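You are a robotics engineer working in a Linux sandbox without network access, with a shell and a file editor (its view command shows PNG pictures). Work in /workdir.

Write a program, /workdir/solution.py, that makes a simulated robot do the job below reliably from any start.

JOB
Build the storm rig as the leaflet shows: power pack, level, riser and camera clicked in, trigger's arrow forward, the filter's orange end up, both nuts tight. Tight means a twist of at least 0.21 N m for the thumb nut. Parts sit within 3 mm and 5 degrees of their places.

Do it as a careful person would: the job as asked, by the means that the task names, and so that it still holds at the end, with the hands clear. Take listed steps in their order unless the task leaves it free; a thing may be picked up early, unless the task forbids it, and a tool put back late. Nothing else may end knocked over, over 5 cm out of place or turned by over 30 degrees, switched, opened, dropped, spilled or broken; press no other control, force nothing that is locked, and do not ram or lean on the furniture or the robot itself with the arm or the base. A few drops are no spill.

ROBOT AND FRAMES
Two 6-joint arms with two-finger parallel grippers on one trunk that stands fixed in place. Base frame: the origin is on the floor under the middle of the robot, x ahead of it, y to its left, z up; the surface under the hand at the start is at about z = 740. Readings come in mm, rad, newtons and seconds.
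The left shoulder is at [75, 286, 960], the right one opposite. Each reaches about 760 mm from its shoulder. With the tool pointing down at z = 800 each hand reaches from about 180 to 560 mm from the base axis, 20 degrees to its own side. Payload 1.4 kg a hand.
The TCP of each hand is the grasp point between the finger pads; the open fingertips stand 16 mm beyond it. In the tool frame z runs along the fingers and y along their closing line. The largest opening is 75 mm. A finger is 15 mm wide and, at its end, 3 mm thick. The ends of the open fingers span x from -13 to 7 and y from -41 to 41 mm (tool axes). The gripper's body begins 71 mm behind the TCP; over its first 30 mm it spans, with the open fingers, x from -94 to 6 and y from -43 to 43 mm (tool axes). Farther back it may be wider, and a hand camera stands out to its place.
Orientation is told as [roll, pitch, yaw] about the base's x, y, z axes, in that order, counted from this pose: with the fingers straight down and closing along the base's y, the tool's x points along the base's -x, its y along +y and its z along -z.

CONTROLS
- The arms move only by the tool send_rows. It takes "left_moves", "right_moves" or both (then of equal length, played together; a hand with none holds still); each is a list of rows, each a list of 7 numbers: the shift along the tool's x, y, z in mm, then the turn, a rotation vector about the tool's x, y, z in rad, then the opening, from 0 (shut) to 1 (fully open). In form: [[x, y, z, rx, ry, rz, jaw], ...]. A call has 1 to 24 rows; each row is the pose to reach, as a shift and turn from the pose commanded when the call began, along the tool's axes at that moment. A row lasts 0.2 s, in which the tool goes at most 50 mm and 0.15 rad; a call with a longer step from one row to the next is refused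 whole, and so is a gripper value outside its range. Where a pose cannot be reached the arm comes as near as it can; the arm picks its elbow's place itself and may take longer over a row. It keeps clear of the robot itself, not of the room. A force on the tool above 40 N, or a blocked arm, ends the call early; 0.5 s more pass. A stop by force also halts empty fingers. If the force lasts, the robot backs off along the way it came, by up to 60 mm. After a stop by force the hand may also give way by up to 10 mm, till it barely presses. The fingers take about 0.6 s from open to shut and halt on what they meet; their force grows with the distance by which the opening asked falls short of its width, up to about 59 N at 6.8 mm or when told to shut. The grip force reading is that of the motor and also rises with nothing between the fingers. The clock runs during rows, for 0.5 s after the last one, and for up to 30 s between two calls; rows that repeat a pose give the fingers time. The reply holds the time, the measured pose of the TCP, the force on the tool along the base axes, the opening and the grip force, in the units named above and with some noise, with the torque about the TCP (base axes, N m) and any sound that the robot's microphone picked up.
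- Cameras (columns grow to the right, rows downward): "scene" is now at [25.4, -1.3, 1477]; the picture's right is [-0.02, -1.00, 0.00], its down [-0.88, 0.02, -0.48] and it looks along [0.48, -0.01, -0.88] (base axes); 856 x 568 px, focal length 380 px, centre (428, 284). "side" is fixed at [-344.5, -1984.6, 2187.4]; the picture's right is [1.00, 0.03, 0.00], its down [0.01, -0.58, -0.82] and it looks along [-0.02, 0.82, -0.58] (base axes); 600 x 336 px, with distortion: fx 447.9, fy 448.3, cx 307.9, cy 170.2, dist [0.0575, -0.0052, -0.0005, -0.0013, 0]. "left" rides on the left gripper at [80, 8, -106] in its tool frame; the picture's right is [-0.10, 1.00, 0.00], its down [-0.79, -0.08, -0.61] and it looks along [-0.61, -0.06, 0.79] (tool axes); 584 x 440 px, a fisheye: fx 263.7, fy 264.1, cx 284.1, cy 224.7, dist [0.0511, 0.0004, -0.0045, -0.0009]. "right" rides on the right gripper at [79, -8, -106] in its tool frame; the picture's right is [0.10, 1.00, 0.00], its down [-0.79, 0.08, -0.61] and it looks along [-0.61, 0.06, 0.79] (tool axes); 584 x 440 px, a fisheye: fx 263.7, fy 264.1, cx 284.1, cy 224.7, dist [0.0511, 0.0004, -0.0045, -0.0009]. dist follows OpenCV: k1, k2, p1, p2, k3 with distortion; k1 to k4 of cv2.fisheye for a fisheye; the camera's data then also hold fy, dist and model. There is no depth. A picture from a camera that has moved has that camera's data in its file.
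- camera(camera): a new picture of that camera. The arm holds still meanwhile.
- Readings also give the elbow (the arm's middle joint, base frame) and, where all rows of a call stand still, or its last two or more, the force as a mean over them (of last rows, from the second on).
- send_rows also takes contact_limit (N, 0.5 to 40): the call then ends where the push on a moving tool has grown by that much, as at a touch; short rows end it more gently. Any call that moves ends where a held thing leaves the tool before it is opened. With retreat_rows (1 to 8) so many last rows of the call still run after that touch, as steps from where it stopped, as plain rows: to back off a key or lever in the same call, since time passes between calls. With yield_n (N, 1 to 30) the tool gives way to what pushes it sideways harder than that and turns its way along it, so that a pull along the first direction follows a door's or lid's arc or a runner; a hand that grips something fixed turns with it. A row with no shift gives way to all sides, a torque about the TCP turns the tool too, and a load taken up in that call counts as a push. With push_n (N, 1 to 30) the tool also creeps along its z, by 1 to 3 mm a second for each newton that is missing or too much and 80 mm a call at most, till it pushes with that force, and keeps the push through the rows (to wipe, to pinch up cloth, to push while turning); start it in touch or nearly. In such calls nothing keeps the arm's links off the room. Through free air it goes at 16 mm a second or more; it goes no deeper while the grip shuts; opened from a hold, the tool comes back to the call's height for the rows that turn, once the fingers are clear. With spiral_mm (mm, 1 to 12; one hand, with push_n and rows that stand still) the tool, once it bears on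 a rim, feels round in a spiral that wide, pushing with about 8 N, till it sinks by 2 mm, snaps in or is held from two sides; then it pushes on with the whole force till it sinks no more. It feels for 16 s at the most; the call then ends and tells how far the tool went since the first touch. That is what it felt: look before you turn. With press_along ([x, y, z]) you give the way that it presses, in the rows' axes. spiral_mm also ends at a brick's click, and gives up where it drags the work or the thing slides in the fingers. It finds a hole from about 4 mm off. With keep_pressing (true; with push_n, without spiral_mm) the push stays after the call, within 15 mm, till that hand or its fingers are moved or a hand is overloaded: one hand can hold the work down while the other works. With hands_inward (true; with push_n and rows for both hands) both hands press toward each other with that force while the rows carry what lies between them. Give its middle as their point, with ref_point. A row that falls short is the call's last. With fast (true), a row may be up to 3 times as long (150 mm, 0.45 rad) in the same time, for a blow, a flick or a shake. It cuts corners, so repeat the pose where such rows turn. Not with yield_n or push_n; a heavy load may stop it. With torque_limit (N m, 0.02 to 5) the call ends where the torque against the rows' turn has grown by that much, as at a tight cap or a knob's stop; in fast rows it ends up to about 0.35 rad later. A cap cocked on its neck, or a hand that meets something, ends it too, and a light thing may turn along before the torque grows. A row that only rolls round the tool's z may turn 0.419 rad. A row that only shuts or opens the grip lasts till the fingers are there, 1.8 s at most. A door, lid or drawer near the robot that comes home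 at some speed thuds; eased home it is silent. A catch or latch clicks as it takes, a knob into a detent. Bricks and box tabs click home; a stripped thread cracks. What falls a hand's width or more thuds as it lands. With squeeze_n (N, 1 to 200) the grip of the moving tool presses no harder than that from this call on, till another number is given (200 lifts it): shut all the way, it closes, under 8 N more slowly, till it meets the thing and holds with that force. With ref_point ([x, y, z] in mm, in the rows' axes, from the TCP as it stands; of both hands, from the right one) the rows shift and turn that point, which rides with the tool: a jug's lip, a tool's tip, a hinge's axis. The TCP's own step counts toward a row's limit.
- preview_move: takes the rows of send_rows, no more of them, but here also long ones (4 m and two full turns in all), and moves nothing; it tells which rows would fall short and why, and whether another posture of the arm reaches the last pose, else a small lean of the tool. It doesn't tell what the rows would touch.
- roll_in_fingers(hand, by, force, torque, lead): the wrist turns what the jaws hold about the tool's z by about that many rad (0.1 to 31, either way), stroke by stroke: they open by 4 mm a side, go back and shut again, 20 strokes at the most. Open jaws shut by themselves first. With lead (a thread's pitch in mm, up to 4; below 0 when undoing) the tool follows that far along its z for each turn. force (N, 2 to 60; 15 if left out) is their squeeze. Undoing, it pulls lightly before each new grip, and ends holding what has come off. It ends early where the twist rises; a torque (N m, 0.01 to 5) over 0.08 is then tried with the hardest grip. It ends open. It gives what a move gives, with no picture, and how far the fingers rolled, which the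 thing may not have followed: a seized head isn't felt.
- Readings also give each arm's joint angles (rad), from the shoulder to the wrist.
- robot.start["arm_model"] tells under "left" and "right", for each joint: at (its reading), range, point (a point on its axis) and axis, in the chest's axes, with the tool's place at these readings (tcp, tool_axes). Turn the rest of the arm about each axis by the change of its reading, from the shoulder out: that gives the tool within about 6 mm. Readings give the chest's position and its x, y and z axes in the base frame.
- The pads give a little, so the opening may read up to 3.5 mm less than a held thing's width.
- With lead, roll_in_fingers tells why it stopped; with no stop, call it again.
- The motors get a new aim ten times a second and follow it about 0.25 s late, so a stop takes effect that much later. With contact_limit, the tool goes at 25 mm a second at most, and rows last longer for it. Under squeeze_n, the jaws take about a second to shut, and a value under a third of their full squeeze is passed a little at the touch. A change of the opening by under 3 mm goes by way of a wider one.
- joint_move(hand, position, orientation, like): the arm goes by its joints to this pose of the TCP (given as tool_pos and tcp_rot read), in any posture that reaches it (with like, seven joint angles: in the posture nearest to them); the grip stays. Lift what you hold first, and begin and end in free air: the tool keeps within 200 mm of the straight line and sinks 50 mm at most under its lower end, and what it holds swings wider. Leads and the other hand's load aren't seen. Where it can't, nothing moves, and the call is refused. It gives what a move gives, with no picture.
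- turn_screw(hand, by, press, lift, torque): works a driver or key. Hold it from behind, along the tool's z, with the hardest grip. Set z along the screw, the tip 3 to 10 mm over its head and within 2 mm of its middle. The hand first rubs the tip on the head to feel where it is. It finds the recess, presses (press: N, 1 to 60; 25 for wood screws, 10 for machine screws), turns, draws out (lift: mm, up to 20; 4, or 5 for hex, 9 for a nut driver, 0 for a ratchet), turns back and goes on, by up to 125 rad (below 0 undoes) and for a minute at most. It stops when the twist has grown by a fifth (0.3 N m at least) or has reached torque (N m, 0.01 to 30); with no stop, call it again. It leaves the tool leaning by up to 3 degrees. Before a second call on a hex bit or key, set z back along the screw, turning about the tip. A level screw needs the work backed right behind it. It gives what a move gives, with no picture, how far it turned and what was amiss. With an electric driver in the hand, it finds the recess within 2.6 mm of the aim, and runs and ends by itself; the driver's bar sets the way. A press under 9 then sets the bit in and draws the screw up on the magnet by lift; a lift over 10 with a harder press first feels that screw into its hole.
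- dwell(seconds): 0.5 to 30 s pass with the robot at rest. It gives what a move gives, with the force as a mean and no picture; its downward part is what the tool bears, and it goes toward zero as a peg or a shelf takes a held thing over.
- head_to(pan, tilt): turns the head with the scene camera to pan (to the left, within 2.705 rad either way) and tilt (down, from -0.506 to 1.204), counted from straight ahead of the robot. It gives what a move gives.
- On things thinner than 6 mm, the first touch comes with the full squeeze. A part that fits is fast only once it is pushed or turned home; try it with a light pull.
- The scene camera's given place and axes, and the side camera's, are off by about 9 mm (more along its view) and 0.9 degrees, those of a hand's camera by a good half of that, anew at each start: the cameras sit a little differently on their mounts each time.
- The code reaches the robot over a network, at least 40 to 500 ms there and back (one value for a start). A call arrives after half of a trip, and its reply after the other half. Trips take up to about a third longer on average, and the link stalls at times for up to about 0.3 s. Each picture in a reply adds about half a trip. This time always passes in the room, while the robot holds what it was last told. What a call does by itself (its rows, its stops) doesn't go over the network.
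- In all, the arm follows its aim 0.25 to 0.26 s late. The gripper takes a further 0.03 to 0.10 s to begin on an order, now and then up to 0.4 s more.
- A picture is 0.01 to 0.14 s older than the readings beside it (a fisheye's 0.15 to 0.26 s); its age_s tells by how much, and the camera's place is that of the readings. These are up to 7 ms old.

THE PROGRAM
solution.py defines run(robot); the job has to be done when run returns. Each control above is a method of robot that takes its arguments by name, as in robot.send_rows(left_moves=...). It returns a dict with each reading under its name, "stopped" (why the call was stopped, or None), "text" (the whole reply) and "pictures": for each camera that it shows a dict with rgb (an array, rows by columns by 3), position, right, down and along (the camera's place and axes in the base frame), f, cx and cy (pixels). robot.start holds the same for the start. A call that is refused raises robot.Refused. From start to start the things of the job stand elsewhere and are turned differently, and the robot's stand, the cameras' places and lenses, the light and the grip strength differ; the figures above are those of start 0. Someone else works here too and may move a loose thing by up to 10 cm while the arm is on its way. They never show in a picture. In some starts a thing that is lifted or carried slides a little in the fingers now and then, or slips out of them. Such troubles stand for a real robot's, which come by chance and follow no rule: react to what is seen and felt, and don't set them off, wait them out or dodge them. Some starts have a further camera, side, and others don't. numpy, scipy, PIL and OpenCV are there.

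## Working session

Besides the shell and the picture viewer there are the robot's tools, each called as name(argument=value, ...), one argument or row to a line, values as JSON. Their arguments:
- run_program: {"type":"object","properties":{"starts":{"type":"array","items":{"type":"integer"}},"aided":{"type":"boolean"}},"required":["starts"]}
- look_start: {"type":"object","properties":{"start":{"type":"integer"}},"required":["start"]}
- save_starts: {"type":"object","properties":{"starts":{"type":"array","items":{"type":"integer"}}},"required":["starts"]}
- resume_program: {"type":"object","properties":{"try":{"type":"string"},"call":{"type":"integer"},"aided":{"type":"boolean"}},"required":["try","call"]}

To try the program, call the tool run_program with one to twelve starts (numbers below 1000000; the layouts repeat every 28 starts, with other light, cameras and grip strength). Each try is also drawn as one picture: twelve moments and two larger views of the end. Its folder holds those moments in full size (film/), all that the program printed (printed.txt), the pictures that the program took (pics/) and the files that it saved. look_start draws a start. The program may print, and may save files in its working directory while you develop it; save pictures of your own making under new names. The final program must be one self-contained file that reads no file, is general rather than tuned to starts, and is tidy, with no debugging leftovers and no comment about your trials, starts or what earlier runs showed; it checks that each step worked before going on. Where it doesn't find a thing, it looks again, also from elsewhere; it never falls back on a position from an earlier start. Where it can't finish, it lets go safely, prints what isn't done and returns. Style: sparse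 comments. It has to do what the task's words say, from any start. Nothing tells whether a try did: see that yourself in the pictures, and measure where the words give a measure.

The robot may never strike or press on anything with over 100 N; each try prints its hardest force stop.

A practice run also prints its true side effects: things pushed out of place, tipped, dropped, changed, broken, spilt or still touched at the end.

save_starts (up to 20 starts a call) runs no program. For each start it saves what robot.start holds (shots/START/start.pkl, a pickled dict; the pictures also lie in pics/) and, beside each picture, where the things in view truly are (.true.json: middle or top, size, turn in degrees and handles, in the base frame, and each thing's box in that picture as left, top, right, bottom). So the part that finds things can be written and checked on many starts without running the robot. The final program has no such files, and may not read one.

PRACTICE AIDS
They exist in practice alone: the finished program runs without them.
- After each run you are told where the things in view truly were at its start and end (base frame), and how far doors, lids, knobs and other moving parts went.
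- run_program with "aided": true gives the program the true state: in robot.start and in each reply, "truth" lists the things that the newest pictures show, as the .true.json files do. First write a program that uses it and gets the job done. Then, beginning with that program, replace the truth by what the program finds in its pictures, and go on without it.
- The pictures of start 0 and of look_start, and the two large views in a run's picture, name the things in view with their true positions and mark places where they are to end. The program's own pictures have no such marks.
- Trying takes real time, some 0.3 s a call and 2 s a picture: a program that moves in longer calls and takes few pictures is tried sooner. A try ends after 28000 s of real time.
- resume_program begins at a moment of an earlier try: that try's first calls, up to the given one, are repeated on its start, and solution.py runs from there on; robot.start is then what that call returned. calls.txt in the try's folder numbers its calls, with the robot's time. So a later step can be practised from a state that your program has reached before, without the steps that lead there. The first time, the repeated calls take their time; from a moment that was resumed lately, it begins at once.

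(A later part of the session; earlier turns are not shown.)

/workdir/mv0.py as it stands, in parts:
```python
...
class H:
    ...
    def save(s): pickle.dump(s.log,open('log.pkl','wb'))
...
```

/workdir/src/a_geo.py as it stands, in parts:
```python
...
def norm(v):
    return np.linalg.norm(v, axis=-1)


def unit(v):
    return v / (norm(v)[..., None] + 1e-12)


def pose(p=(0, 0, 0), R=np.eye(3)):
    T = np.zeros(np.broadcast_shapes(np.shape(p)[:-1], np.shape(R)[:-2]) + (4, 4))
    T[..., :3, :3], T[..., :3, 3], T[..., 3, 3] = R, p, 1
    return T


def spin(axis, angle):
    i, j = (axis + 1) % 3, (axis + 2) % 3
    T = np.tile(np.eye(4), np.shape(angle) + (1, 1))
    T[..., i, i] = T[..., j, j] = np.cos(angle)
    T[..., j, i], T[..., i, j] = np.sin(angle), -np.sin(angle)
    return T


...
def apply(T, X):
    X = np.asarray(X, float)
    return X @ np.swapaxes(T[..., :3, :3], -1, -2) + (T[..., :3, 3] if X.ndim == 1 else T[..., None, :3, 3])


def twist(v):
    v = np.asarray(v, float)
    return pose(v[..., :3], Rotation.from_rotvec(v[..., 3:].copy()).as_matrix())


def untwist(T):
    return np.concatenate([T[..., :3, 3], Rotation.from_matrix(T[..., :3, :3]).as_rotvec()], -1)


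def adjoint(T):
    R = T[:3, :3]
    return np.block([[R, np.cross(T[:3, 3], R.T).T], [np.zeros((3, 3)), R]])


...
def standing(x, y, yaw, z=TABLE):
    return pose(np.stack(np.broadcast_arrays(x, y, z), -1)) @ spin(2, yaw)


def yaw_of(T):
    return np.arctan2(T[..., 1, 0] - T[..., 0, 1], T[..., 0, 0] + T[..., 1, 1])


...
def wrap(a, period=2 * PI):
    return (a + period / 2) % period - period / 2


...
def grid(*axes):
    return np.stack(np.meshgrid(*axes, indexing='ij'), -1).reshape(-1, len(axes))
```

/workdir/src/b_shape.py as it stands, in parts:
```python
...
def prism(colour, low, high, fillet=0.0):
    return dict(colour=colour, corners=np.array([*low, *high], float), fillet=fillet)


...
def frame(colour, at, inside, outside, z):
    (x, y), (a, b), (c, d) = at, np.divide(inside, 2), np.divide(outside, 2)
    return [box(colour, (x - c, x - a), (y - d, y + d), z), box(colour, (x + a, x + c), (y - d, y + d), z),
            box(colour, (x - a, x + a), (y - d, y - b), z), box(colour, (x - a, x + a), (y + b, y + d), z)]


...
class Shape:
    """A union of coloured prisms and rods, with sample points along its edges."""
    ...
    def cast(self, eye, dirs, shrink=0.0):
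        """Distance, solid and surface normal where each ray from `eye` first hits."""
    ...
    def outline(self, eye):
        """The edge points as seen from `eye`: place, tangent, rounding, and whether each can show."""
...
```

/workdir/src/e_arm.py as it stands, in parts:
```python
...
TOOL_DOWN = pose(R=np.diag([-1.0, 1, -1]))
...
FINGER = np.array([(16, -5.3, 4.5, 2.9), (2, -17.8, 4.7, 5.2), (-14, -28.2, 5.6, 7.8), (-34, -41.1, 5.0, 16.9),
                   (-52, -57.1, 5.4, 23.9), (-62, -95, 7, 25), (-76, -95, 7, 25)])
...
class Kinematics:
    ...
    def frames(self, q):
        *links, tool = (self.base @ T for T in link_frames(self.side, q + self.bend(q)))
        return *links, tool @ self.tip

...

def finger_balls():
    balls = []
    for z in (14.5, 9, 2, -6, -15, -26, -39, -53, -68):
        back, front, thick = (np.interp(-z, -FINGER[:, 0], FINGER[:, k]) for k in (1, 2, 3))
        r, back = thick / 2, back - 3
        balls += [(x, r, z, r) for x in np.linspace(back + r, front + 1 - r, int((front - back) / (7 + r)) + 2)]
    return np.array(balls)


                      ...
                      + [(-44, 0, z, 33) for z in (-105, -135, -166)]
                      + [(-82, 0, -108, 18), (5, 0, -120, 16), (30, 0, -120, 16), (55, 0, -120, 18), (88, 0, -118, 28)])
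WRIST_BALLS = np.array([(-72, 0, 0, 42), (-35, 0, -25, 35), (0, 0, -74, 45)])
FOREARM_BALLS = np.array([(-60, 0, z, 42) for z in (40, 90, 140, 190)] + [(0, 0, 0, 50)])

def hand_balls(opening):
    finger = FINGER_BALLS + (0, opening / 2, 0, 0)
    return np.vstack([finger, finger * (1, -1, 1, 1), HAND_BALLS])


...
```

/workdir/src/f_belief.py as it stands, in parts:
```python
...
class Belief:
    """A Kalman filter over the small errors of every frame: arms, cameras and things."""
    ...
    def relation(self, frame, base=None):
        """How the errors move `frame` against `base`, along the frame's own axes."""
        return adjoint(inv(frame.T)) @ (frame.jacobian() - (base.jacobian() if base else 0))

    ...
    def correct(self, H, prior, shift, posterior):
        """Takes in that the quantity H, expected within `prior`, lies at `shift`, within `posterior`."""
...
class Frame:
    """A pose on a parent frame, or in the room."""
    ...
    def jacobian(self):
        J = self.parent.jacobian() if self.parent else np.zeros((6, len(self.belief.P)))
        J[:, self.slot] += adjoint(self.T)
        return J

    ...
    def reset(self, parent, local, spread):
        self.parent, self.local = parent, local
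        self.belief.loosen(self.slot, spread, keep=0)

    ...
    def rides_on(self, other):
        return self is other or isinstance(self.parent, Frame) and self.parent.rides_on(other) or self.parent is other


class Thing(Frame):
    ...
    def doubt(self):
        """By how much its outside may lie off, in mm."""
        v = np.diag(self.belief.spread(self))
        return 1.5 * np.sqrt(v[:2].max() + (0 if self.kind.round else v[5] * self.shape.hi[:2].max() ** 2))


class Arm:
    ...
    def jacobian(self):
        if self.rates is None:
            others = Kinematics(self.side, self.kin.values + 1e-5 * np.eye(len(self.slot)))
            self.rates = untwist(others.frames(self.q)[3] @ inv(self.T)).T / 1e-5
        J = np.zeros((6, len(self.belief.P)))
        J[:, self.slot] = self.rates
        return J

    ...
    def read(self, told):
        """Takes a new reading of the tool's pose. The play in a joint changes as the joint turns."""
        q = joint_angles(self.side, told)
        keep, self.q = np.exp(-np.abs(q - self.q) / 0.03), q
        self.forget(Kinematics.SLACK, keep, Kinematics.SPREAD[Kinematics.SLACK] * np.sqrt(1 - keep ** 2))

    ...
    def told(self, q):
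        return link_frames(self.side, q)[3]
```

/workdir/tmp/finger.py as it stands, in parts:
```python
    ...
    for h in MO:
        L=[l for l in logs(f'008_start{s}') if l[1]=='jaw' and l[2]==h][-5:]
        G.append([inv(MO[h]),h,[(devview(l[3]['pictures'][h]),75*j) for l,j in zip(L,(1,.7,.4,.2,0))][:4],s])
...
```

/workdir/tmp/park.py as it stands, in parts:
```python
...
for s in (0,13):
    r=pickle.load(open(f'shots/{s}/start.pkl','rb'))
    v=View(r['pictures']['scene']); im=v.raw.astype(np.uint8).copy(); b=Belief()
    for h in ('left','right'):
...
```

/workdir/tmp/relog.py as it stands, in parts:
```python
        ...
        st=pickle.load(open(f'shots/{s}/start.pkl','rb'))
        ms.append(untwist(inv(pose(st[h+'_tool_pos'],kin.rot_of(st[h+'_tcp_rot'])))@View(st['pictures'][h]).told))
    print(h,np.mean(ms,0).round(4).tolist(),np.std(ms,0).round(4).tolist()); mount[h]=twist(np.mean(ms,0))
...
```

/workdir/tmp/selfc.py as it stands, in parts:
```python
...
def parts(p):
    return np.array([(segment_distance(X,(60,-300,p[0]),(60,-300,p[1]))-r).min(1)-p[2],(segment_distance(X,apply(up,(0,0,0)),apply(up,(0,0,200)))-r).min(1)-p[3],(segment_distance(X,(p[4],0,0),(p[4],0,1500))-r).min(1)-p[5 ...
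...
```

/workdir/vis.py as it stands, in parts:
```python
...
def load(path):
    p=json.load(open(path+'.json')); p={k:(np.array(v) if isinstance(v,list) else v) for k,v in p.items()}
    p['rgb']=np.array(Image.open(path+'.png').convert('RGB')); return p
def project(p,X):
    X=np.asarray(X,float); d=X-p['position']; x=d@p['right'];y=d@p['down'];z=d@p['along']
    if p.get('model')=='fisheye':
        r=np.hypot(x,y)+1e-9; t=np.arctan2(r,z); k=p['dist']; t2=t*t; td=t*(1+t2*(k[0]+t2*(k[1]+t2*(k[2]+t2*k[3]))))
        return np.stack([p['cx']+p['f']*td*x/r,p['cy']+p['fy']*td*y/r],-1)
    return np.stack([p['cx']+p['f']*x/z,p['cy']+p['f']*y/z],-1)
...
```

```bash
cd /workdir && cat > src/d_view.py <<'E'
# ---------------------------------------------------------------- pictures

def told_pose(picture):
    axes = np.array([picture[k] for k in ('right', 'down', 'along')]).T
    return pose(picture['position'], Rotation.from_matrix(axes).as_matrix())


def tone(rgb):
    """Colours in units of how much a surface's look may vary."""
    logs = np.log(np.maximum(rgb, 0) + 0.2)
    return (logs @ [[1.1, 5.5, 0], [1.1, -5.5, -5.5], [1.1, 0, 5.5]]).astype(np.float32)


def likeness(a, b):
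    return np.exp(-0.5 * ((a - b) ** 2).sum(-1))


class View:
    """One picture, with its colours scaled so that the table is a neutral 1."""

    def __init__(self, picture, camera):
        self.camera = camera
        self.f = np.array([picture['f'], picture.get('fy', picture['f'])])
        self.c = np.array([picture['cx'], picture['cy']])
        self.fisheye = np.array(picture['dist']) if picture.get('model') == 'fisheye' else None
        self.raw = np.asarray(picture['rgb'], np.float32)
        self.size = np.array(self.raw.shape[1::-1])
        self.blocked = np.zeros(self.raw.shape[:2], np.uint8)
        self.rgb = self.tones = None

    def balance(self, spots, white):
        """Divides by the table's colour at `spots`, which mostly show it. `white` serves if they are too few."""
        light = 1.0
        if len(spots) > 40:
            logs = np.log(self.sample(spots, cv2.blur(self.raw, (3, 3))) + 1)
            feature = np.c_[logs.mean(1) * 0.25, logs[:, 0] - logs[:, 1], logs[:, 2] - logs[:, 1]]
            crowd = (norm(feature[:, None] - feature) < 0.04).sum(1) * np.exp(2 * logs.min(1))
            like = norm(feature - feature[crowd.argmax()]) < 0.06
            white = np.exp(np.median(logs[like], 0))

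            def terms(uv):
                x, y = ((uv - self.c) / 300).T
                return np.stack([1 + 0 * x, x, y, x * x, x * y, y * y], 1)
            A, b = terms(spots[like]), (logs[like] - np.log(white)).mean(1)
            w = np.ones(len(b))
            for _ in range(4):
                k = np.linalg.solve(A.T @ (A * w[:, None]) + np.eye(6), A.T @ (w * b))
                w = 1 / (1 + ((b - A @ k) / 0.03) ** 2)
            coarse = terms(grid(*(np.linspace(0, n, 16) for n in self.size))) @ k
            coarse = np.clip(coarse, (A @ k).min(), (A @ k).max()).reshape(16, 16).T
            light = cv2.resize(np.exp(coarse), tuple(self.size))[..., None]
        self.rgb = (self.raw / white / light).astype(np.float32)
        self.tones = tone(cv2.GaussianBlur(self.rgb, (0, 0), 0.6))
        return white

    def block(self, X, radii):
        X = apply(inv(self.camera.T), X)
        for uv, x, r in zip(self.project(X), X, radii):
            if x[2] > r:
                cv2.circle(self.blocked, tuple(uv.astype(int).tolist()), int(r * self.f[0] / x[2]) + 3, 1, -1)

    def project(self, X):
        if self.fisheye is None:
            return self.c + self.f * X[..., :2] / np.maximum(X[..., 2:], 1)
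        r = np.hypot(X[..., 0], X[..., 1]) + 1e-9
        t = np.minimum(np.arctan2(r, X[..., 2]), 1.5)
        return self.c + self.f * X[..., :2] * (t * np.polyval([*self.fisheye[::-1], 1], t * t) / r)[..., None]

    def rays(self, uv):
        m = (np.asarray(uv, float) - self.c) / self.f
        if self.fisheye is None:
            return unit(np.concatenate([m, np.ones_like(m[..., :1])], -1))
        r = t = norm(m)[..., None] + 1e-9
        for _ in range(5):
            t = r / np.polyval([*self.fisheye[::-1], 1], t * t)
        return np.concatenate([m / r * np.sin(t), np.cos(t)], -1)

    def pixel(self, X):
        return self.project(apply(inv(self.camera.T), X))

    def sample(self, uv, image):
        flat = np.asarray(uv, np.float32).reshape(-1, 2)
        if not len(flat):
            return np.zeros(np.shape(uv)[:-1] + image.shape[2:])
        spots = np.resize(flat, (-(-len(flat) // 512), 512, 2))
        out = cv2.remap(image, spots, None, cv2.INTER_LINEAR, borderMode=cv2.BORDER_REPLICATE)
        return out.reshape(-1, *image.shape[2:])[:len(flat)].reshape(np.shape(uv)[:-1] + image.shape[2:])

    def shows(self, uv, margin=3):
        inside = ((uv > margin) & (uv < self.size - 1 - margin)).all(-1)
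        if self.fisheye is not None:
            inside &= norm(uv - self.c) < 296 - margin
        return inside & (self.sample(uv, self.blocked) == 0)


def first_hits(scene, dirs, shrink=0.0):
    """Casts rays from the camera into a list of (shape, pose in the camera's frame)."""
    best, owner = np.full(len(dirs), np.inf), np.full(len(dirs), -1)
    colour, normal = np.ones((len(dirs), 3)), np.zeros((len(dirs), 3))
    for i, (shape, M) in enumerate(scene):
        t, which, n = shape.cast(-M[:3, 3] @ M[:3, :3], dirs @ M[:3, :3], shrink)
        m = t < best
        best[m], owner[m], colour[m], normal[m] = t[m], i, shape.colours[which[m]], n[m] @ M[:3, :3].T
    return best, owner, colour, normal


def thinned(index, most):
    return index[np.unique(np.linspace(0, len(index) - 1, min(most, len(index))).astype(int))]


class Match:
    """Compares parts, a list of (shape, pose in the subject's frame), with a picture.

    M stands for the subject's pose in the camera's frame; `others` may hide it.
    """

    def __init__(self, view, parts, others):
        self.view, self.parts, self.others = view, parts, others
        self.skin = np.vstack([apply(L, shape.skin) for shape, L in parts])
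        self.middle = (self.skin.min(0) + self.skin.max(0)) / 2
        self.reach = norm(self.skin - self.middle).max()

    def size(self, M):
        return self.view.f[0] * self.reach / max(norm(apply(M, self.middle)), self.reach)

    def nearby(self, M, extra=0.0):
        def cone(X, reach):
            return unit(X), np.arcsin(reach / norm(X)) if reach < norm(X) else PI
        axis, width = cone(apply(M, self.middle), self.reach)
        cones = [cone(apply(N, shape.middle), shape.reach) for shape, N in self.others]
        return [other for other, (a, w) in zip(self.others, cones) if np.arccos(min(a @ axis, 1)) < width + w + extra]

    def edges(self, M, others, most):
        """The edge points that the picture should show, with the colours to either side."""
        view, own = self.view, [(shape, M @ L) for shape, L in self.parts]
        rows = []
        for (shape, L), (_, N) in zip(self.parts, own):
            P, T, fillet, keep = shape.outline(inv(N)[:3, 3])
            rows.append(np.c_[apply(L, P), T @ L[:3, :3].T, fillet][keep])
        rows = np.vstack(rows)
        P, fillet, X = rows[:, :3], rows[:, 6], apply(M, rows[:, :3])
        uv = view.project(X)
        along = view.project(X + rows[:, 3:6] @ M[:3, :3].T) - uv
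        index = thinned(np.flatnonzero(view.shows(uv) & (X[:, 2] > 5) & (norm(along) > 0.12)), 3 * most)
        scene = own + others
        index = thinned(index[first_hits(scene, unit(X[index]), 0.3)[0] > norm(X[index]) - 0.5 - 1.5 * fillet[index]], most)
        uv, normal = uv[index], unit(along[index]) @ [[0, 1], [-1, 0]]
        aside = normal * (1.2 + 0.45 * fillet[index] * view.f[0] / norm(X[index]))[:, None]
        (t0, t1), (o0, o1), (c0, c1), (n0, n1) = (np.split(x, 2) for x in
                                                  first_hits(scene, view.rays(np.vstack([uv - aside, uv + aside]))))
        strong = norm(c1 - c0) > 0.2
        crease = ((n0 * n1).sum(1) < 0.8) | (o0 != o1) | (np.abs(np.minimum(t0, 1e4) - np.minimum(t1, 1e4)) > 8)
        real = (strong | crease) & ((o0 >= 0) & (o0 < len(own)) | (o1 >= 0) & (o1 < len(own)))
        return Edges(view, P[index][real], uv[real], normal[real], (c1 - c0)[real])

    def face(self, M, others, most):
        """Pixels that the parts should cover, their colours, and which of them nothing else hides."""
        view, own = self.view, [(shape, M @ L) for shape, L in self.parts]
        uv = np.clip(view.project(apply(M, self.skin)), -100, view.size + 100)
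        lo, hi = uv.min(0) - 1, uv.max(0) + 1
        step = max(1.0, np.sqrt(np.prod(hi - lo) / (3 * most)))
        uv = grid(*(np.arange(a + step / 2, b, step) for a, b in zip(lo, hi)))
        depth, owner, colour, _ = first_hits(own, view.rays(uv))
        index = thinned(np.flatnonzero(owner >= 0), most)
        free = view.shows(uv[index]) & (first_hits(others, view.rays(uv[index]))[0] > depth[index])
        return uv[index], tone(colour[index]), free

    def colours(self, M):
        """The share of the parts that is in sight, and how well its colours agree."""
        uv, tones, free = self.face(M, self.nearby(M), 400)
        if free.sum() < 5:
            return 0.0, 0.0
        return free.mean(), likeness(self.view.sample(uv[free], self.view.tones), tones[free]).mean()

    def pixel_rates(self, M):
        moved = self.view.project(apply(M @ twist(np.vstack([np.zeros(6), 1e-4 * np.eye(6)])), self.middle))
        return moved[0], (moved[1:] - moved[0]).T / 1e-4

    def search(self, M, spread, turns):
        """Shifts and turns the parts' look across the picture. Gives (score, pose) for each turn."""
        view, size = self.view, self.size(M)
        centre, J = self.pixel_rates(M)
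        C = J @ spread @ J.T + np.eye(2)
        span = np.minimum(3 * np.sqrt(np.diag(C)), 110)
        step = max(np.clip(size / 22, 1, 3.5), np.sqrt(span.prod() / 350))
        shifts = grid(*(np.arange(-(s // step), s // step + 1) * step for s in span))
        far = ((shifts @ np.linalg.inv(C)) * shifts).sum(1)
        shifts, far = shifts[far < 9.5][:, None], far[far < 9.5]
        soft = cv2.GaussianBlur(view.rgb, (0, 0), 0.5 * step)
        hiders = self.hiders(M, centre, span + 1.3 * size)
        found = []
        for turn in turns:
            N = M @ pose(self.middle) @ spin(2, turn) @ pose(-self.middle)
            edges, (uv, tones, _) = self.edges(N, [], 110), self.face(N, [], 90)
            if len(edges.uv) < 6 or len(uv) < 4:
                continue
            at, across = edges.uv + shifts, (0.7 + 0.8 * step) * edges.normal
            response = np.minimum(edges.response(view.sample(at + across, soft) - view.sample(at - across, soft)), 1)
            score = 1 - 0.012 * far
            for value, where, weight in ((response, at, edges.trust),
                                         (likeness(view.sample(uv + shifts, view.tones), tones), uv + shifts, np.ones(len(uv)))):
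                score = score * ((value + (0.4 - value) * view.sample(where, hiders)) @ weight) / weight.sum()
            found.append((score.max(), self.steer(N, spread, centre + shifts[score.argmax(), 0])))
        return found

    def hiders(self, M, centre, span):
        """1 at the pixels about `centre` where something lies before the parts."""
        view = self.view
        mask = np.ones(view.blocked.shape, np.float32)
        lo, hi = np.maximum(centre - span, 1).astype(int), np.minimum(centre + span, view.size - 1).astype(int)
        if (hi > lo + 1).all():
            counts = np.minimum(hi - lo, 70)
            uv = grid(*(np.linspace(a, b, n) for a, b, n in zip(lo, hi - 1, counts)))
            depth = first_hits(self.nearby(M, span.max() / view.f[0]), view.rays(uv))[0]
            hidden = (depth < norm(apply(M, self.middle)) + 0.3 * self.reach) | ~view.shows(uv, 1)
            mask[lo[1]:hi[1], lo[0]:hi[0]] = cv2.resize(np.float32(hidden.reshape(counts).T), tuple(hi - lo))
        return mask

    def steer(self, M, spread, target):
        for _ in range(3):
            centre, J = self.pixel_rates(M)
            M = M @ twist(spread @ J.T @ np.linalg.solve(J @ spread @ J.T + 0.1 * np.eye(2), target - centre))
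        return M

    def refine(self, M, prior, spread, reaches):
        """Fits the pose to the picture's edges. Gives it, the share of the edges found, and what they tell (6x6)."""
        stiff, others = np.linalg.inv(spread), self.nearby(M, 0.05)
        for reach in reaches:
            edges = self.edges(M, others, 450)
            if len(edges.uv) < 10:
                return M, 0.0, np.zeros((6, 6))
            offset, quality = edges.offsets(reach)
            length = edges.trust.sum() * min(1.0, 6 * self.size(M) / len(offset))
            weight = quality * edges.trust * min(length, 60) / edges.trust.sum() / 0.45 ** 2
            for width in np.linspace(reach, max(0.3 * reach, 0.6), 4):
                J, moved = edges.rates(M)
                miss = offset - moved
                w = weight / (1 + (miss / width) ** 2) ** 2
                info = J.T @ (J * w[:, None])
                M = M @ twist(np.linalg.solve(info + stiff, J.T @ (w * miss) + stiff @ untwist(inv(M) @ prior)))
        return M, edges.trust @ ((quality > 0.3) & (np.abs(miss) < 1.2)) / edges.trust.sum(), info


class Edges:
    def __init__(self, view, P, uv, normal, change):
        self.view, self.P, self.uv, self.normal, self.change = view, P, uv, normal, change
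        self.strong = norm(change) > 0.2
        self.trust = np.where(self.strong, 1.0, 0.2)

    def response(self, step):
        """How well the colour steps (..., edge, 3) match the expected ones; 1 is well."""
        signed = np.einsum('...ij,ij->...i', step, unit(self.change) / (0.1 + 0.3 * norm(self.change))[:, None])
        return np.where(self.strong, np.maximum(signed, 0), norm(step) / 0.25)

    def offsets(self, reach):
        """Distance along each normal to the best matching step in the picture, and its quality."""
        s = np.arange(-reach - 1.5, reach + 1.6, 0.5)
        across, side = self.uv + s[:, None, None] * self.normal, self.normal @ [[0, 1], [-1, 0]]
        profile = sum(self.view.sample(across + k * side, self.view.rgb) for k in (-1, 0, 1)) / 3
        response = self.response(profile[4:] - profile[:-4])
        a, b, c, s = response[:-2], response[1:-1], response[2:], s[3:-3]
        merit = np.where((b >= a) & (b > c), np.minimum(b, 1.2) + 0.1 * b, 0) * np.exp(-(s[:, None] / reach) ** 2)
        k, n = merit.argmax(0), np.arange(len(side))
        a, b, c = a[k, n], b[k, n], c[k, n]
        offset = s[k] + 0.25 * np.clip((a - c) / np.minimum(a - 2 * b + c, -1e-6), -1, 1)
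        return offset, np.where(merit[k, n] > 0, np.clip((b - 0.2) / 0.6, 0, 1), 0)

    def rates(self, M):
        X = apply(M, self.P)
        uv = self.view.project(X)
        grad = ((self.view.project(X + 0.1 * M[:3, :3].T[:, None]) - uv) * self.normal).sum(-1).T * 10
        return np.hstack([grad, np.cross(self.P, grad)]), ((uv - self.uv) * self.normal).sum(1)


E
python - <<'E'
s=open('/workdir/src/e_arm.py').read()
a=s.index('def finger_balls')
s=s[:a]+'''def finger_shape(side, sections):
    rings = [[(b, 0, z), (f, 0, z), (f, side * t, z), (b, side * 0.6 * t, z)][::side] for z, b, f, t in sections]
    return Shape([prism(BLACK, low, high) for high, low in zip(rings, rings[1:])])


FINGER_TIPS = {side: finger_shape(side, FINGER[:5]) for side in (-1, 1)}
FINGER_ROOTS = {side: finger_shape(side, np.array([(-49, -58, 8, 25), (-76, -95, 10, 28)])) for side in (-1, 1)}


def fingers(shapes, opening):
    return [(shape, pose((0, side * opening / 2, 0))) for side, shape in shapes.items()]


'''+s[a:]
s=s.replace("FOREARM_BALLS = np.array([(-60, 0, z, 42) for z in (40, 90, 140, 190)] + [(0, 0, 0, 50)])","FOREARM_BALLS = np.array([(0, 0, 0, 55), (-50, 0, 10, 58), (-50, 0, 55, 55), (-55, 0, 100, 50), (-60, 0, 145, 46),\n                          (-60, 0, 190, 44)])\nUPPER_BALLS = np.array([(0, 0, z, 45) for z in range(-90, 220, 50)])")
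s=s.replace("(88, 0, -118, 28)","(88, 0, -118, 26)")
open('/workdir/src/e_arm.py','w').write(s)
E
cat > src/h_eyes.py <<'E'
# ---------------------------------------------------------------- seeing

Fit = namedtuple('Fit', 'M prior spread info merit')
KIT = (PLATE, ROOF, LEAFLET, CAMERA, FILTER_STAND, PACK, HOLDER, RISER, WEIGHT, WEIGHT, TRIGGER, NUT, NUT, LEVEL,
       POST_STAND)
IN_STANDS = {FILTER_STAND: [(DARK_FILTER, pose((0, -20.5, 5)) @ spin(0, 0.03)), (TALL_FILTER, pose((0, 20.5, 5)) @ spin(0, 0.03))],
             POST_STAND: [(POST, pose((-35, 0, 5))), (POST, pose((35, 0, 5)))]}
UPRIGHT = np.array([0.15, 0.002, 0.002])


def on_table(shift, turn):
    return np.r_[shift, shift, UPRIGHT, turn]


class Eyes:
    """Keeps track of the arms and of the things on the table."""

    def __init__(self, robot):
        self.robot, self.belief, self.rng = robot, Belief(), np.random.default_rng(0)
        self.arms = [Arm(self.belief, name) for name in ('left', 'right')]
        self.neck = Frame(self.belief, np.eye(4), np.zeros(6))
        self.head = Frame(self.belief, np.eye(4), [6, 6, 9, 0.012, 0.012, 0.012], self.neck)
        self.whites, self.table = {}, np.array([[200.0, -600], [750, 350]])
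        self.take(robot.start)
        for arm in self.arms:
            arm.mount = inv(arm.told(arm.q)) @ told_pose(robot.start['pictures'][arm.name])
            arm.camera = Frame(self.belief, arm.mount, [3, 3, 5, 0.006, 0.006, 0.006], arm)
        self.things = [Thing(self.belief, kind) for kind in KIT]
        self.plate = self.things[0]
        for stand in self.things[:]:
            for kind, local in IN_STANDS.get(stand.kind, ()):
                self.things.append(Thing(self.belief, kind))
                self.things[-1].reset(stand, local, [1.2, 0.8, 0.4, 0.02, 0.006, 0.015])
                self.things[-1].known = True

    def take(self, reply):
        for arm in self.arms:
            turn = Rotation.from_euler('xyz', reply[arm.name + '_tcp_rot']).as_matrix()
            arm.read(pose(reply[arm.name + '_tool_pos'], turn) @ TOOL_DOWN)
            arm.opening = reply[arm.name + '_grip_width']
        return reply

    def present(self):
        return [t for t in self.things if all(u.known for u in self.things if t.rides_on(u))]

    def riders(self, thing):
        return [t for t in self.things if t.rides_on(thing) and t.known or t is thing]

    # -- pictures

    def picture(self, arm=None):
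        name = arm.name if arm else 'scene'
        return self.view(self.robot.camera(camera=name)['pictures'][name], arm)

    def view(self, picture, arm=None):
        if arm:
            arm.read(told_pose(picture) @ inv(arm.mount))
        else:
            self.neck.local = told_pose(picture)
        view = View(picture, arm.camera if arm else self.head)
        for other in self.arms:
            if other is not arm:
                hand = hand_balls(other.opening)
                for T, balls in zip(other.kin.frames(other.q), (UPPER_BALLS, FOREARM_BALLS, WRIST_BALLS, hand)):
                    view.block(apply(T, balls[:, :3]), balls[:, 3] + 3)
        spots = grid(*(np.linspace(40, n - 40, 34) for n in view.size))
        rays = view.rays(spots)
        down = rays @ view.camera.T[:3, :3].T
        ground = view.camera.T[:2, 3] + down[:, :2] * (TABLE - view.camera.T[2, 3]) / np.minimum(down[:, 2:], -0.01)
        bare = view.shows(spots) & (ground > self.table[0]).all(1) & (ground < self.table[1]).all(1)
        bare &= first_hits(self.scene(view), rays)[1] < 0
        self.whites[arm] = view.balance(spots[bare], self.whites.get(arm, 150.0))
        return view

    def scene(self, view, apart=()):
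        to_camera, arm = inv(view.camera.T), view.camera.parent
        scene = [(t.shape, to_camera @ t.T) for t in self.present() if t not in apart]
        if arm in self.arms:
            own = fingers(FINGER_ROOTS, arm.opening) + ([] if arm in apart else fingers(FINGER_TIPS, arm.opening))
            scene += [(shape, to_camera @ arm.T @ L) for shape, L in own]
        return scene

    def match(self, view, thing):
        riders = self.riders(thing)
        return Match(view, [(t.shape, inv(thing.T) @ t.T) for t in riders], self.scene(view, riders))

    # -- following what is known

    def fit(self, match, M, spread, turns=None):
        """The best fit near M. `turns` are tried about the subject's z on top of its doubt."""
        size, J = match.size(M), match.pixel_rates(M)[1]
        loose = np.sqrt(np.diag(J @ spread @ J.T).max() + size ** 2 * np.diag(spread)[3:].max())
        starts = [(M, M)]
        if turns is not None or loose > 2:
            pace = np.clip(3.5 / size, 0.06, 0.2)
            count = int(min(2.5 * np.sqrt(spread[5, 5]), 0.5) / pace)
            found = sorted(match.search(M, spread, np.arange(-count, count + 1) * pace if turns is None else turns),
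                           key=lambda item: -item[0])
            starts = []
            for score, N in found:
                if score > 0.7 * found[0][0] and all(gap(N, other)[1] > 0.5 for other, _ in starts):
                    starts.append((N, M if turns is None else pose(M[:3, 3], N[:3, :3])))
        fits = []
        for N, prior in starts[:4]:
            reach = np.clip(min(2.5 * loose, size / 6), 3, 9)
            N, share, info = match.refine(N, prior, spread, np.geomspace(reach, 2, 3 + (reach > 5)))
            fits.append(Fit(N, prior, spread, info, share * np.sqrt(match.colours(N)[1])))
        return max(fits, key=lambda fit: fit.merit, default=Fit(M, M, spread, np.zeros((6, 6)), 0.0))

    def accept(self, view, frame, fit):
        after = np.linalg.inv(np.linalg.inv(fit.spread) + fit.info)
        self.belief.correct(self.belief.relation(frame, view.camera), fit.spread, untwist(inv(fit.prior) @ fit.M), after)

    def expected(self, view, frame):
        M = inv(view.camera.T) @ frame.T
        blur = norm(M[:3, 3]) / view.f[0]
        noise = np.r_[np.full(3, 0.1 + 0.25 * blur), np.full(3, 0.002 + 0.002 * blur)]
        return M, self.belief.spread(frame, view.camera) + np.diag(noise ** 2)

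    def see_fingers(self, view, arm):
        match = Match(view, fingers(FINGER_TIPS, arm.opening), self.scene(view, [arm]))
        M, spread = self.expected(view, arm)
        fit = self.fit(match, M, spread)
        if fit.merit > 0.5:
            self.accept(view, arm, fit)

    def track(self, view, thing):
        """True if the thing shows where it is expected, False if it should but doesn't, None if it is out of sight."""
        match, (M, spread) = self.match(view, thing), self.expected(view, thing)
        in_sight = match.colours(M)[0]
        if in_sight < 0.15:
            return None
        fit = self.fit(match, M, spread)
        shift = untwist(inv(M) @ fit.M)
        if fit.merit > 0.45 and shift @ np.linalg.solve(spread, shift) < 40:
            self.accept(view, thing, fit)
            return True
        return False if in_sight > 0.6 else None

    # -- finding things

    def likely_spots(self, view, thing, count):
        """Places on the table where the thing's colours show and nothing known accounts for them."""
        match = Match(view, [(t.shape, inv(thing.T) @ t.T) for t in self.riders(thing)], [])
        lo, hi = self.table + ((-30, -10), (10, 10))
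        xs, ys = (np.arange(a, b, 6.0) for a, b in zip(lo, hi))
        height = 5 if thing.kind is POST_STAND else min(match.middle[2], 60)
        uv = view.pixel(grid(xs, ys, [TABLE + height]))
        tones, plain = view.sample(uv, view.tones), tone(np.ones(3))
        colours = np.unique(np.vstack([shape.colours for shape, _ in match.parts]), axis=0)
        sign = np.max([likeness(tones, tone(c)) for c in colours if norm(c - 1) > 0.2], 0)
        sign *= np.clip(norm(tones - plain) / 0.4 - 0.3, 0, 1) * view.shows(uv)
        some = np.flatnonzero(sign > 0.2)
        sign[some[first_hits(self.scene(view, self.riders(thing)), view.rays(uv[some]))[1] >= 0]] = 0
        width = np.sqrt(np.prod((thing.shape.hi - thing.shape.lo)[:2]))
        sign = cv2.GaussianBlur(np.where(sign > 0.2, sign, 0).reshape(len(xs), -1), (0, 0), width / 20)
        spots = []
        while len(spots) < count and sign.max() > 0.08:
            i, j = np.unravel_index(sign.argmax(), sign.shape)
            spots.append((xs[i], ys[j]))
            cv2.circle(sign, (int(j), int(i)), int(4 + width / 14), 0, -1)
        return spots

    def scan(self, view, thing, spot, shift):
        """The best fit of the thing standing about `spot`, turned any way."""
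        match, kind = self.match(view, thing), thing.kind
        M = inv(view.camera.T) @ standing(*spot, 0) @ pose(-match.middle * (1, 1, 0))
        seen = adjoint(inv(view.camera.T @ M)) @ view.camera.jacobian()
        spread = seen @ self.belief.P @ seen.T + np.diag((on_table(shift, 0.15) + self.SLOP) ** 2)
        period = 2 * PI if len(match.parts) > 1 else kind.period
        count = 1 if kind.round else int(period / np.clip(6 / match.size(M), 0.13, 0.26)) + 1
        return self.fit(match, M, spread, np.arange(count) * period / count)

    SLOP = np.array([0, 0, 0.5, 0.004, 0.004, 0])

    def find(self, view, thing, spots=None, shift=None):
        shift = shift or 4 + thing.shape.reach / 7
        spots = self.likely_spots(view, thing, 4) if spots is None else spots
        best, merit = None, 0.45
        for spot in spots:
            fit = self.scan(view, thing, spot, shift)
            in_sight = self.match(view, thing).colours(fit.M)[0]
            if in_sight > 0.35 and fit.merit * (0.7 + 0.3 * in_sight) > merit:
                best, merit = fit, fit.merit * (0.7 + 0.3 * in_sight)
            if merit > 0.8:
                break
        self.dbg = merit
        if best is None:
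            return False
        T = view.camera.T @ best.M
        thing.reset(None, standing(T[0, 3], T[1, 3], yaw_of(T)), on_table(40, 0.3))
        thing.known = True
        M, spread = self.expected(view, thing)
        match = self.match(view, thing)
        N, _, info = match.refine(best.M, M, spread, (2,))
        self.accept(view, thing, Fit(N, M, spread, info, merit))
        return True

    def outline_table(self, view):
        xs, ys = np.arange(100, 900, 8.0), np.arange(-1000, 800, 8.0)
        uv = view.pixel(grid(xs, ys, [TABLE]))
        off = np.abs(view.sample(uv, cv2.blur(view.tones, (3, 3))) - tone(np.ones(3)))
        bare = np.uint8((off < (0.6, 0.22, 0.22)).all(1) & view.shows(uv)).reshape(len(xs), -1)
        _, labels, stats, _ = cv2.connectedComponentsWithStats(cv2.morphologyEx(bare, cv2.MORPH_OPEN, np.ones((3, 3))))
        if len(stats) > 1:
            bare = labels == 1 + stats[1:, cv2.CC_STAT_AREA].argmax()
            rows, columns = bare.sum(1) > 25, bare.sum(0) > 8
            if rows.sum() > 30:
                self.table = np.array([xs[rows][[0, -1]], ys[columns][[0, -1]]]).T

    def survey(self, view):
        """Checks every thing in the head camera's picture and looks for those that are missing."""
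        self.outline_table(view)
        for thing in self.things:
            if thing.known and thing.parent is None and self.track(view, thing) is False:
                thing.known = False
        for thing in self.things:
            if not thing.known and self.find(view, thing):
                thing.examined = False


E
cat > dev.py <<'E'
import os
os.environ['OMP_NUM_THREADS']=os.environ['OPENBLAS_NUM_THREADS']='1'
import sys,glob,pickle,json,time
from PIL import Image
for _f in sorted(glob.glob('/workdir/src/*.py')): exec(compile(open(_f).read(),_f,'exec'))
cv2.setNumThreads(1)
np.set_printoptions(precision=2,suppress=True,linewidth=200)
def logs(pat):
    out=[]
    for f in sorted(glob.glob(f'/workdir/runs/{pat}/log.pkl')):
        for tag,c,r in pickle.load(open(f,'rb')): out.append((f.split('/')[-2],tag,c,r))
    return out
def sheet(ims,cols,name='/workdir/tmp/m.png'):
    ims=list(ims); h=max(i.shape[0] for i in ims); w=max(i.shape[1] for i in ims)
    ims=[np.pad(i,((0,h-i.shape[0]),(0,w-i.shape[1]),(0,0))) for i in ims]
    while len(ims)%cols: ims.append(np.zeros_like(ims[0]))
    Image.fromarray(np.vstack([np.hstack(ims[i:i+cols]) for i in range(0,len(ims),cols)])).save(name)
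PAL=[(255,0,255),(0,255,255),(0,255,0),(255,0,0)]
def zoom(view,c,span,n=500,draw=(),gamma=.7,label=None):
    """virtual camera on point c (camera frame); draw = list of uv arrays"""
    a=unit(c); D=np.linalg.norm(c); u=unit(-EX+a[0]*a) if view.fisheye is not None else unit(EX-a[0]*a); v=np.cross(a,u); s=(np.arange(n)-n/2)*span/n
    uv=view.project(c+s[None,:,None]*u+s[:,None,None]*v).astype(np.float32)
    im=cv2.remap(view.raw,uv,None,cv2.INTER_CUBIC); im=(255*np.clip(im/255,0,1)**gamma).astype(np.uint8)
    for k,pts in enumerate(draw):
        if not len(pts): continue
        d=view.rays(pts); d=d*(D/(d@a))[:,None]; xy=np.c_[d@u,d@v]*n/span+n/2
        for x,y in xy:
            if 0<=x<n and 0<=y<n: cv2.circle(im,(int(x*16),int(y*16)),14,PAL[k%4],-1,cv2.LINE_AA,4)
    if label is not None: cv2.putText(im,str(label),(3,16),0,.55,(255,0,0),2)
    return im
def overlay(E,view,k=1.,label=None,crop=None):
    im=cv2.resize(np.clip(view.rgb*170,0,255).astype(np.uint8),None,fx=k,fy=k,interpolation=cv2.INTER_CUBIC)
    for t in E.present():
        m=Match(view,[(t.shape,np.eye(4))],E.scene(view,[t])); M=inv(view.camera.T)@t.T
        e=m.edges(M,m.nearby(M),int(np.clip(m.size(M)*2.5*k,15,250)))
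        for x,y in (e.uv+.5)*k-.5: cv2.circle(im,(int(x*16),int(y*16)),9,PAL[0],-1,cv2.LINE_AA,4)
    if crop: im=np.ascontiguousarray(im[int(crop[1]*k):int(crop[3]*k),int(crop[0]*k):int(crop[2]*k)])
    if label is not None: cv2.putText(im,str(label),(3,16),0,.55,(255,0,0),2)
    return im
def truth_of(s):
    T={}
    for f in sorted(glob.glob(f'/workdir/shots/{s%28}/pics/*.true.json')):
        for t in json.load(open(f))['things']: T[(t['name'],tuple(t['centre']))]=t
    return list(T.values())
def errors(E,truth):
    out={}
    for i,t in enumerate(E.things):
        ts=[u for u in truth if u['name']==t.kind.name]
        if t not in E.present(): out[t]=None; continue
        if not ts: continue
        c=apply(t.T,t.shape.middle); u=min(ts,key=lambda u:norm(np.array(u['centre'])-c))
        out[t]=np.r_[c-u['centre'],0 if t.kind.round else np.degrees(wrap(yaw_of(t.T)-np.radians(u['yaw']),t.kind.period))]
    return out
def short(t): return t.kind.name.split()[-1][:4]
class Still:
    def __init__(s,start): s.start=start
E
cat > tmp/surv.py <<'E'
exec(open('dev.py').read())
ims=[]
for s in (0,1,5,10,20,21):
    st=pickle.load(open(f'shots/{s}/start.pkl','rb')); E=Eyes(Still(st))
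    for a in E.arms: a.read(pose((170,-480*a.side,980))@spin(2,-.9*a.side)@TOOL_DOWN)
    r=[l for l in logs(f'008_start{s}') if l[2]=='scene'][0][3]
    t0=time.time(); v=E.view(r['pictures']['scene']); E.outline_table(v); o=[]
    for t in E.things:
        if not t.known: t1=time.time(); E.find(v,t); o.append(f'{short(t)}{E.dbg:.2f}')
    er=errors(E,truth_of(s)); 
    print(s,f'{time.time()-t0:.1f}s',E.table.ravel(),' '.join(o)); print('   bad:',[(short(t),e if e is None else e.round()) for t,e in er.items() if e is None or norm(e[:2])>30 or abs(e[3])>15])
    ims.append(overlay(E,v,1.2,s,(130,30,830,440)))
sheet(ims,2)
E
python tmp/surv.py
```

```text
0 16.9s [ 196. -200.  860.  536.] plat0.77 roof0.98 leaf0.84 came0.45 stan0.45 pack0.61 hold0.45 rise0.45 weig0.93 weig0.94 trig0.45 nut0.73 nut0.72 leve0.45 stan0.45
   bad: [('came', None), ('stan', None), ('hold', None), ('rise', None), ('trig', None), ('leve', None), ('stan', None), ('filt', None), ('filt', None), ('post', None), ('post', None)]
1 17.7s [ 204. -704.  852.  496.] plat0.73 roof0.70 leaf0.87 came0.66 stan0.45 pack0.45 hold0.86 rise0.45 weig0.93 weig0.94 trig0.45 nut0.47 nut0.45 leve0.45 stan0.45
   bad: [('stan', None), ('pack', None), ('rise', None), ('trig', None), ('nut', None), ('leve', None), ('stan', None), ('filt', None), ('filt', None), ('post', None), ('post', None)]
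5 19.6s [ 196. -848.  884.  360.] plat0.73 roof0.98 leaf0.85 came0.73 stan0.45 pack0.45 hold0.51 rise0.60 weig0.45 weig0.45 trig0.45 nut0.59 nut0.45 leve0.45 stan0.45
   bad: [('stan', None), ('pack', None), ('hold', array([266., 657.,   1.,  76.])), ('weig', None), ('weig', None), ('trig', None), ('nut', None), ('leve', None), ('stan', None), ('filt', None), ('filt', None), ('post', None), ('post', None)]
10 20.1s [ 260. -744.  892.  456.] plat0.73 roof0.98 leaf0.88 came0.45 stan0.45 pack0.45 hold0.45 rise0.71 weig0.93 weig0.45 trig0.45 nut0.56 nut0.45 leve0.45 stan0.45
   bad: [('came', None), ('stan', None), ('pack', None), ('hold', None), ('weig', None), ('trig', None), ('nut', None), ('leve', None), ('stan', None), ('filt', None), ('filt', None), ('post', None), ('post', None)]
20 18.3s [ 188. -608.  892.  608.] plat0.78 roof0.90 leaf0.86 came0.45 stan0.45 pack0.46 hold0.45 rise0.67 weig0.93 weig0.93 trig0.45 nut0.73 nut0.69 leve0.45 stan0.45
   bad: [('came', None), ('stan', None), ('pack', array([ -19., -217.,    0.,  -68.])), ('hold', None), ('weig', array([-32.,  -2.,  -0.,   0.])), ('trig', None), ('leve', None), ('stan', None), ('filt', None), ('filt', None), ('post', None), ('post', None)]
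21 16.3s [ 212. -720.  836.  -72.] plat0.73 roof0.45 leaf0.85 came0.67 stan0.45 pack0.45 hold0.80 rise0.64 weig0.45 weig0.45 trig0.45 nut0.53 nut0.45 leve0.45 stan0.45
   bad: [('roof', None), ('stan', None), ('pack', None), ('weig', None), ('weig', None), ('trig', None), ('nut', None), ('leve', None), ('stan', None), ('filt', None), ('filt', None), ('post', None), ('post', None)]
```

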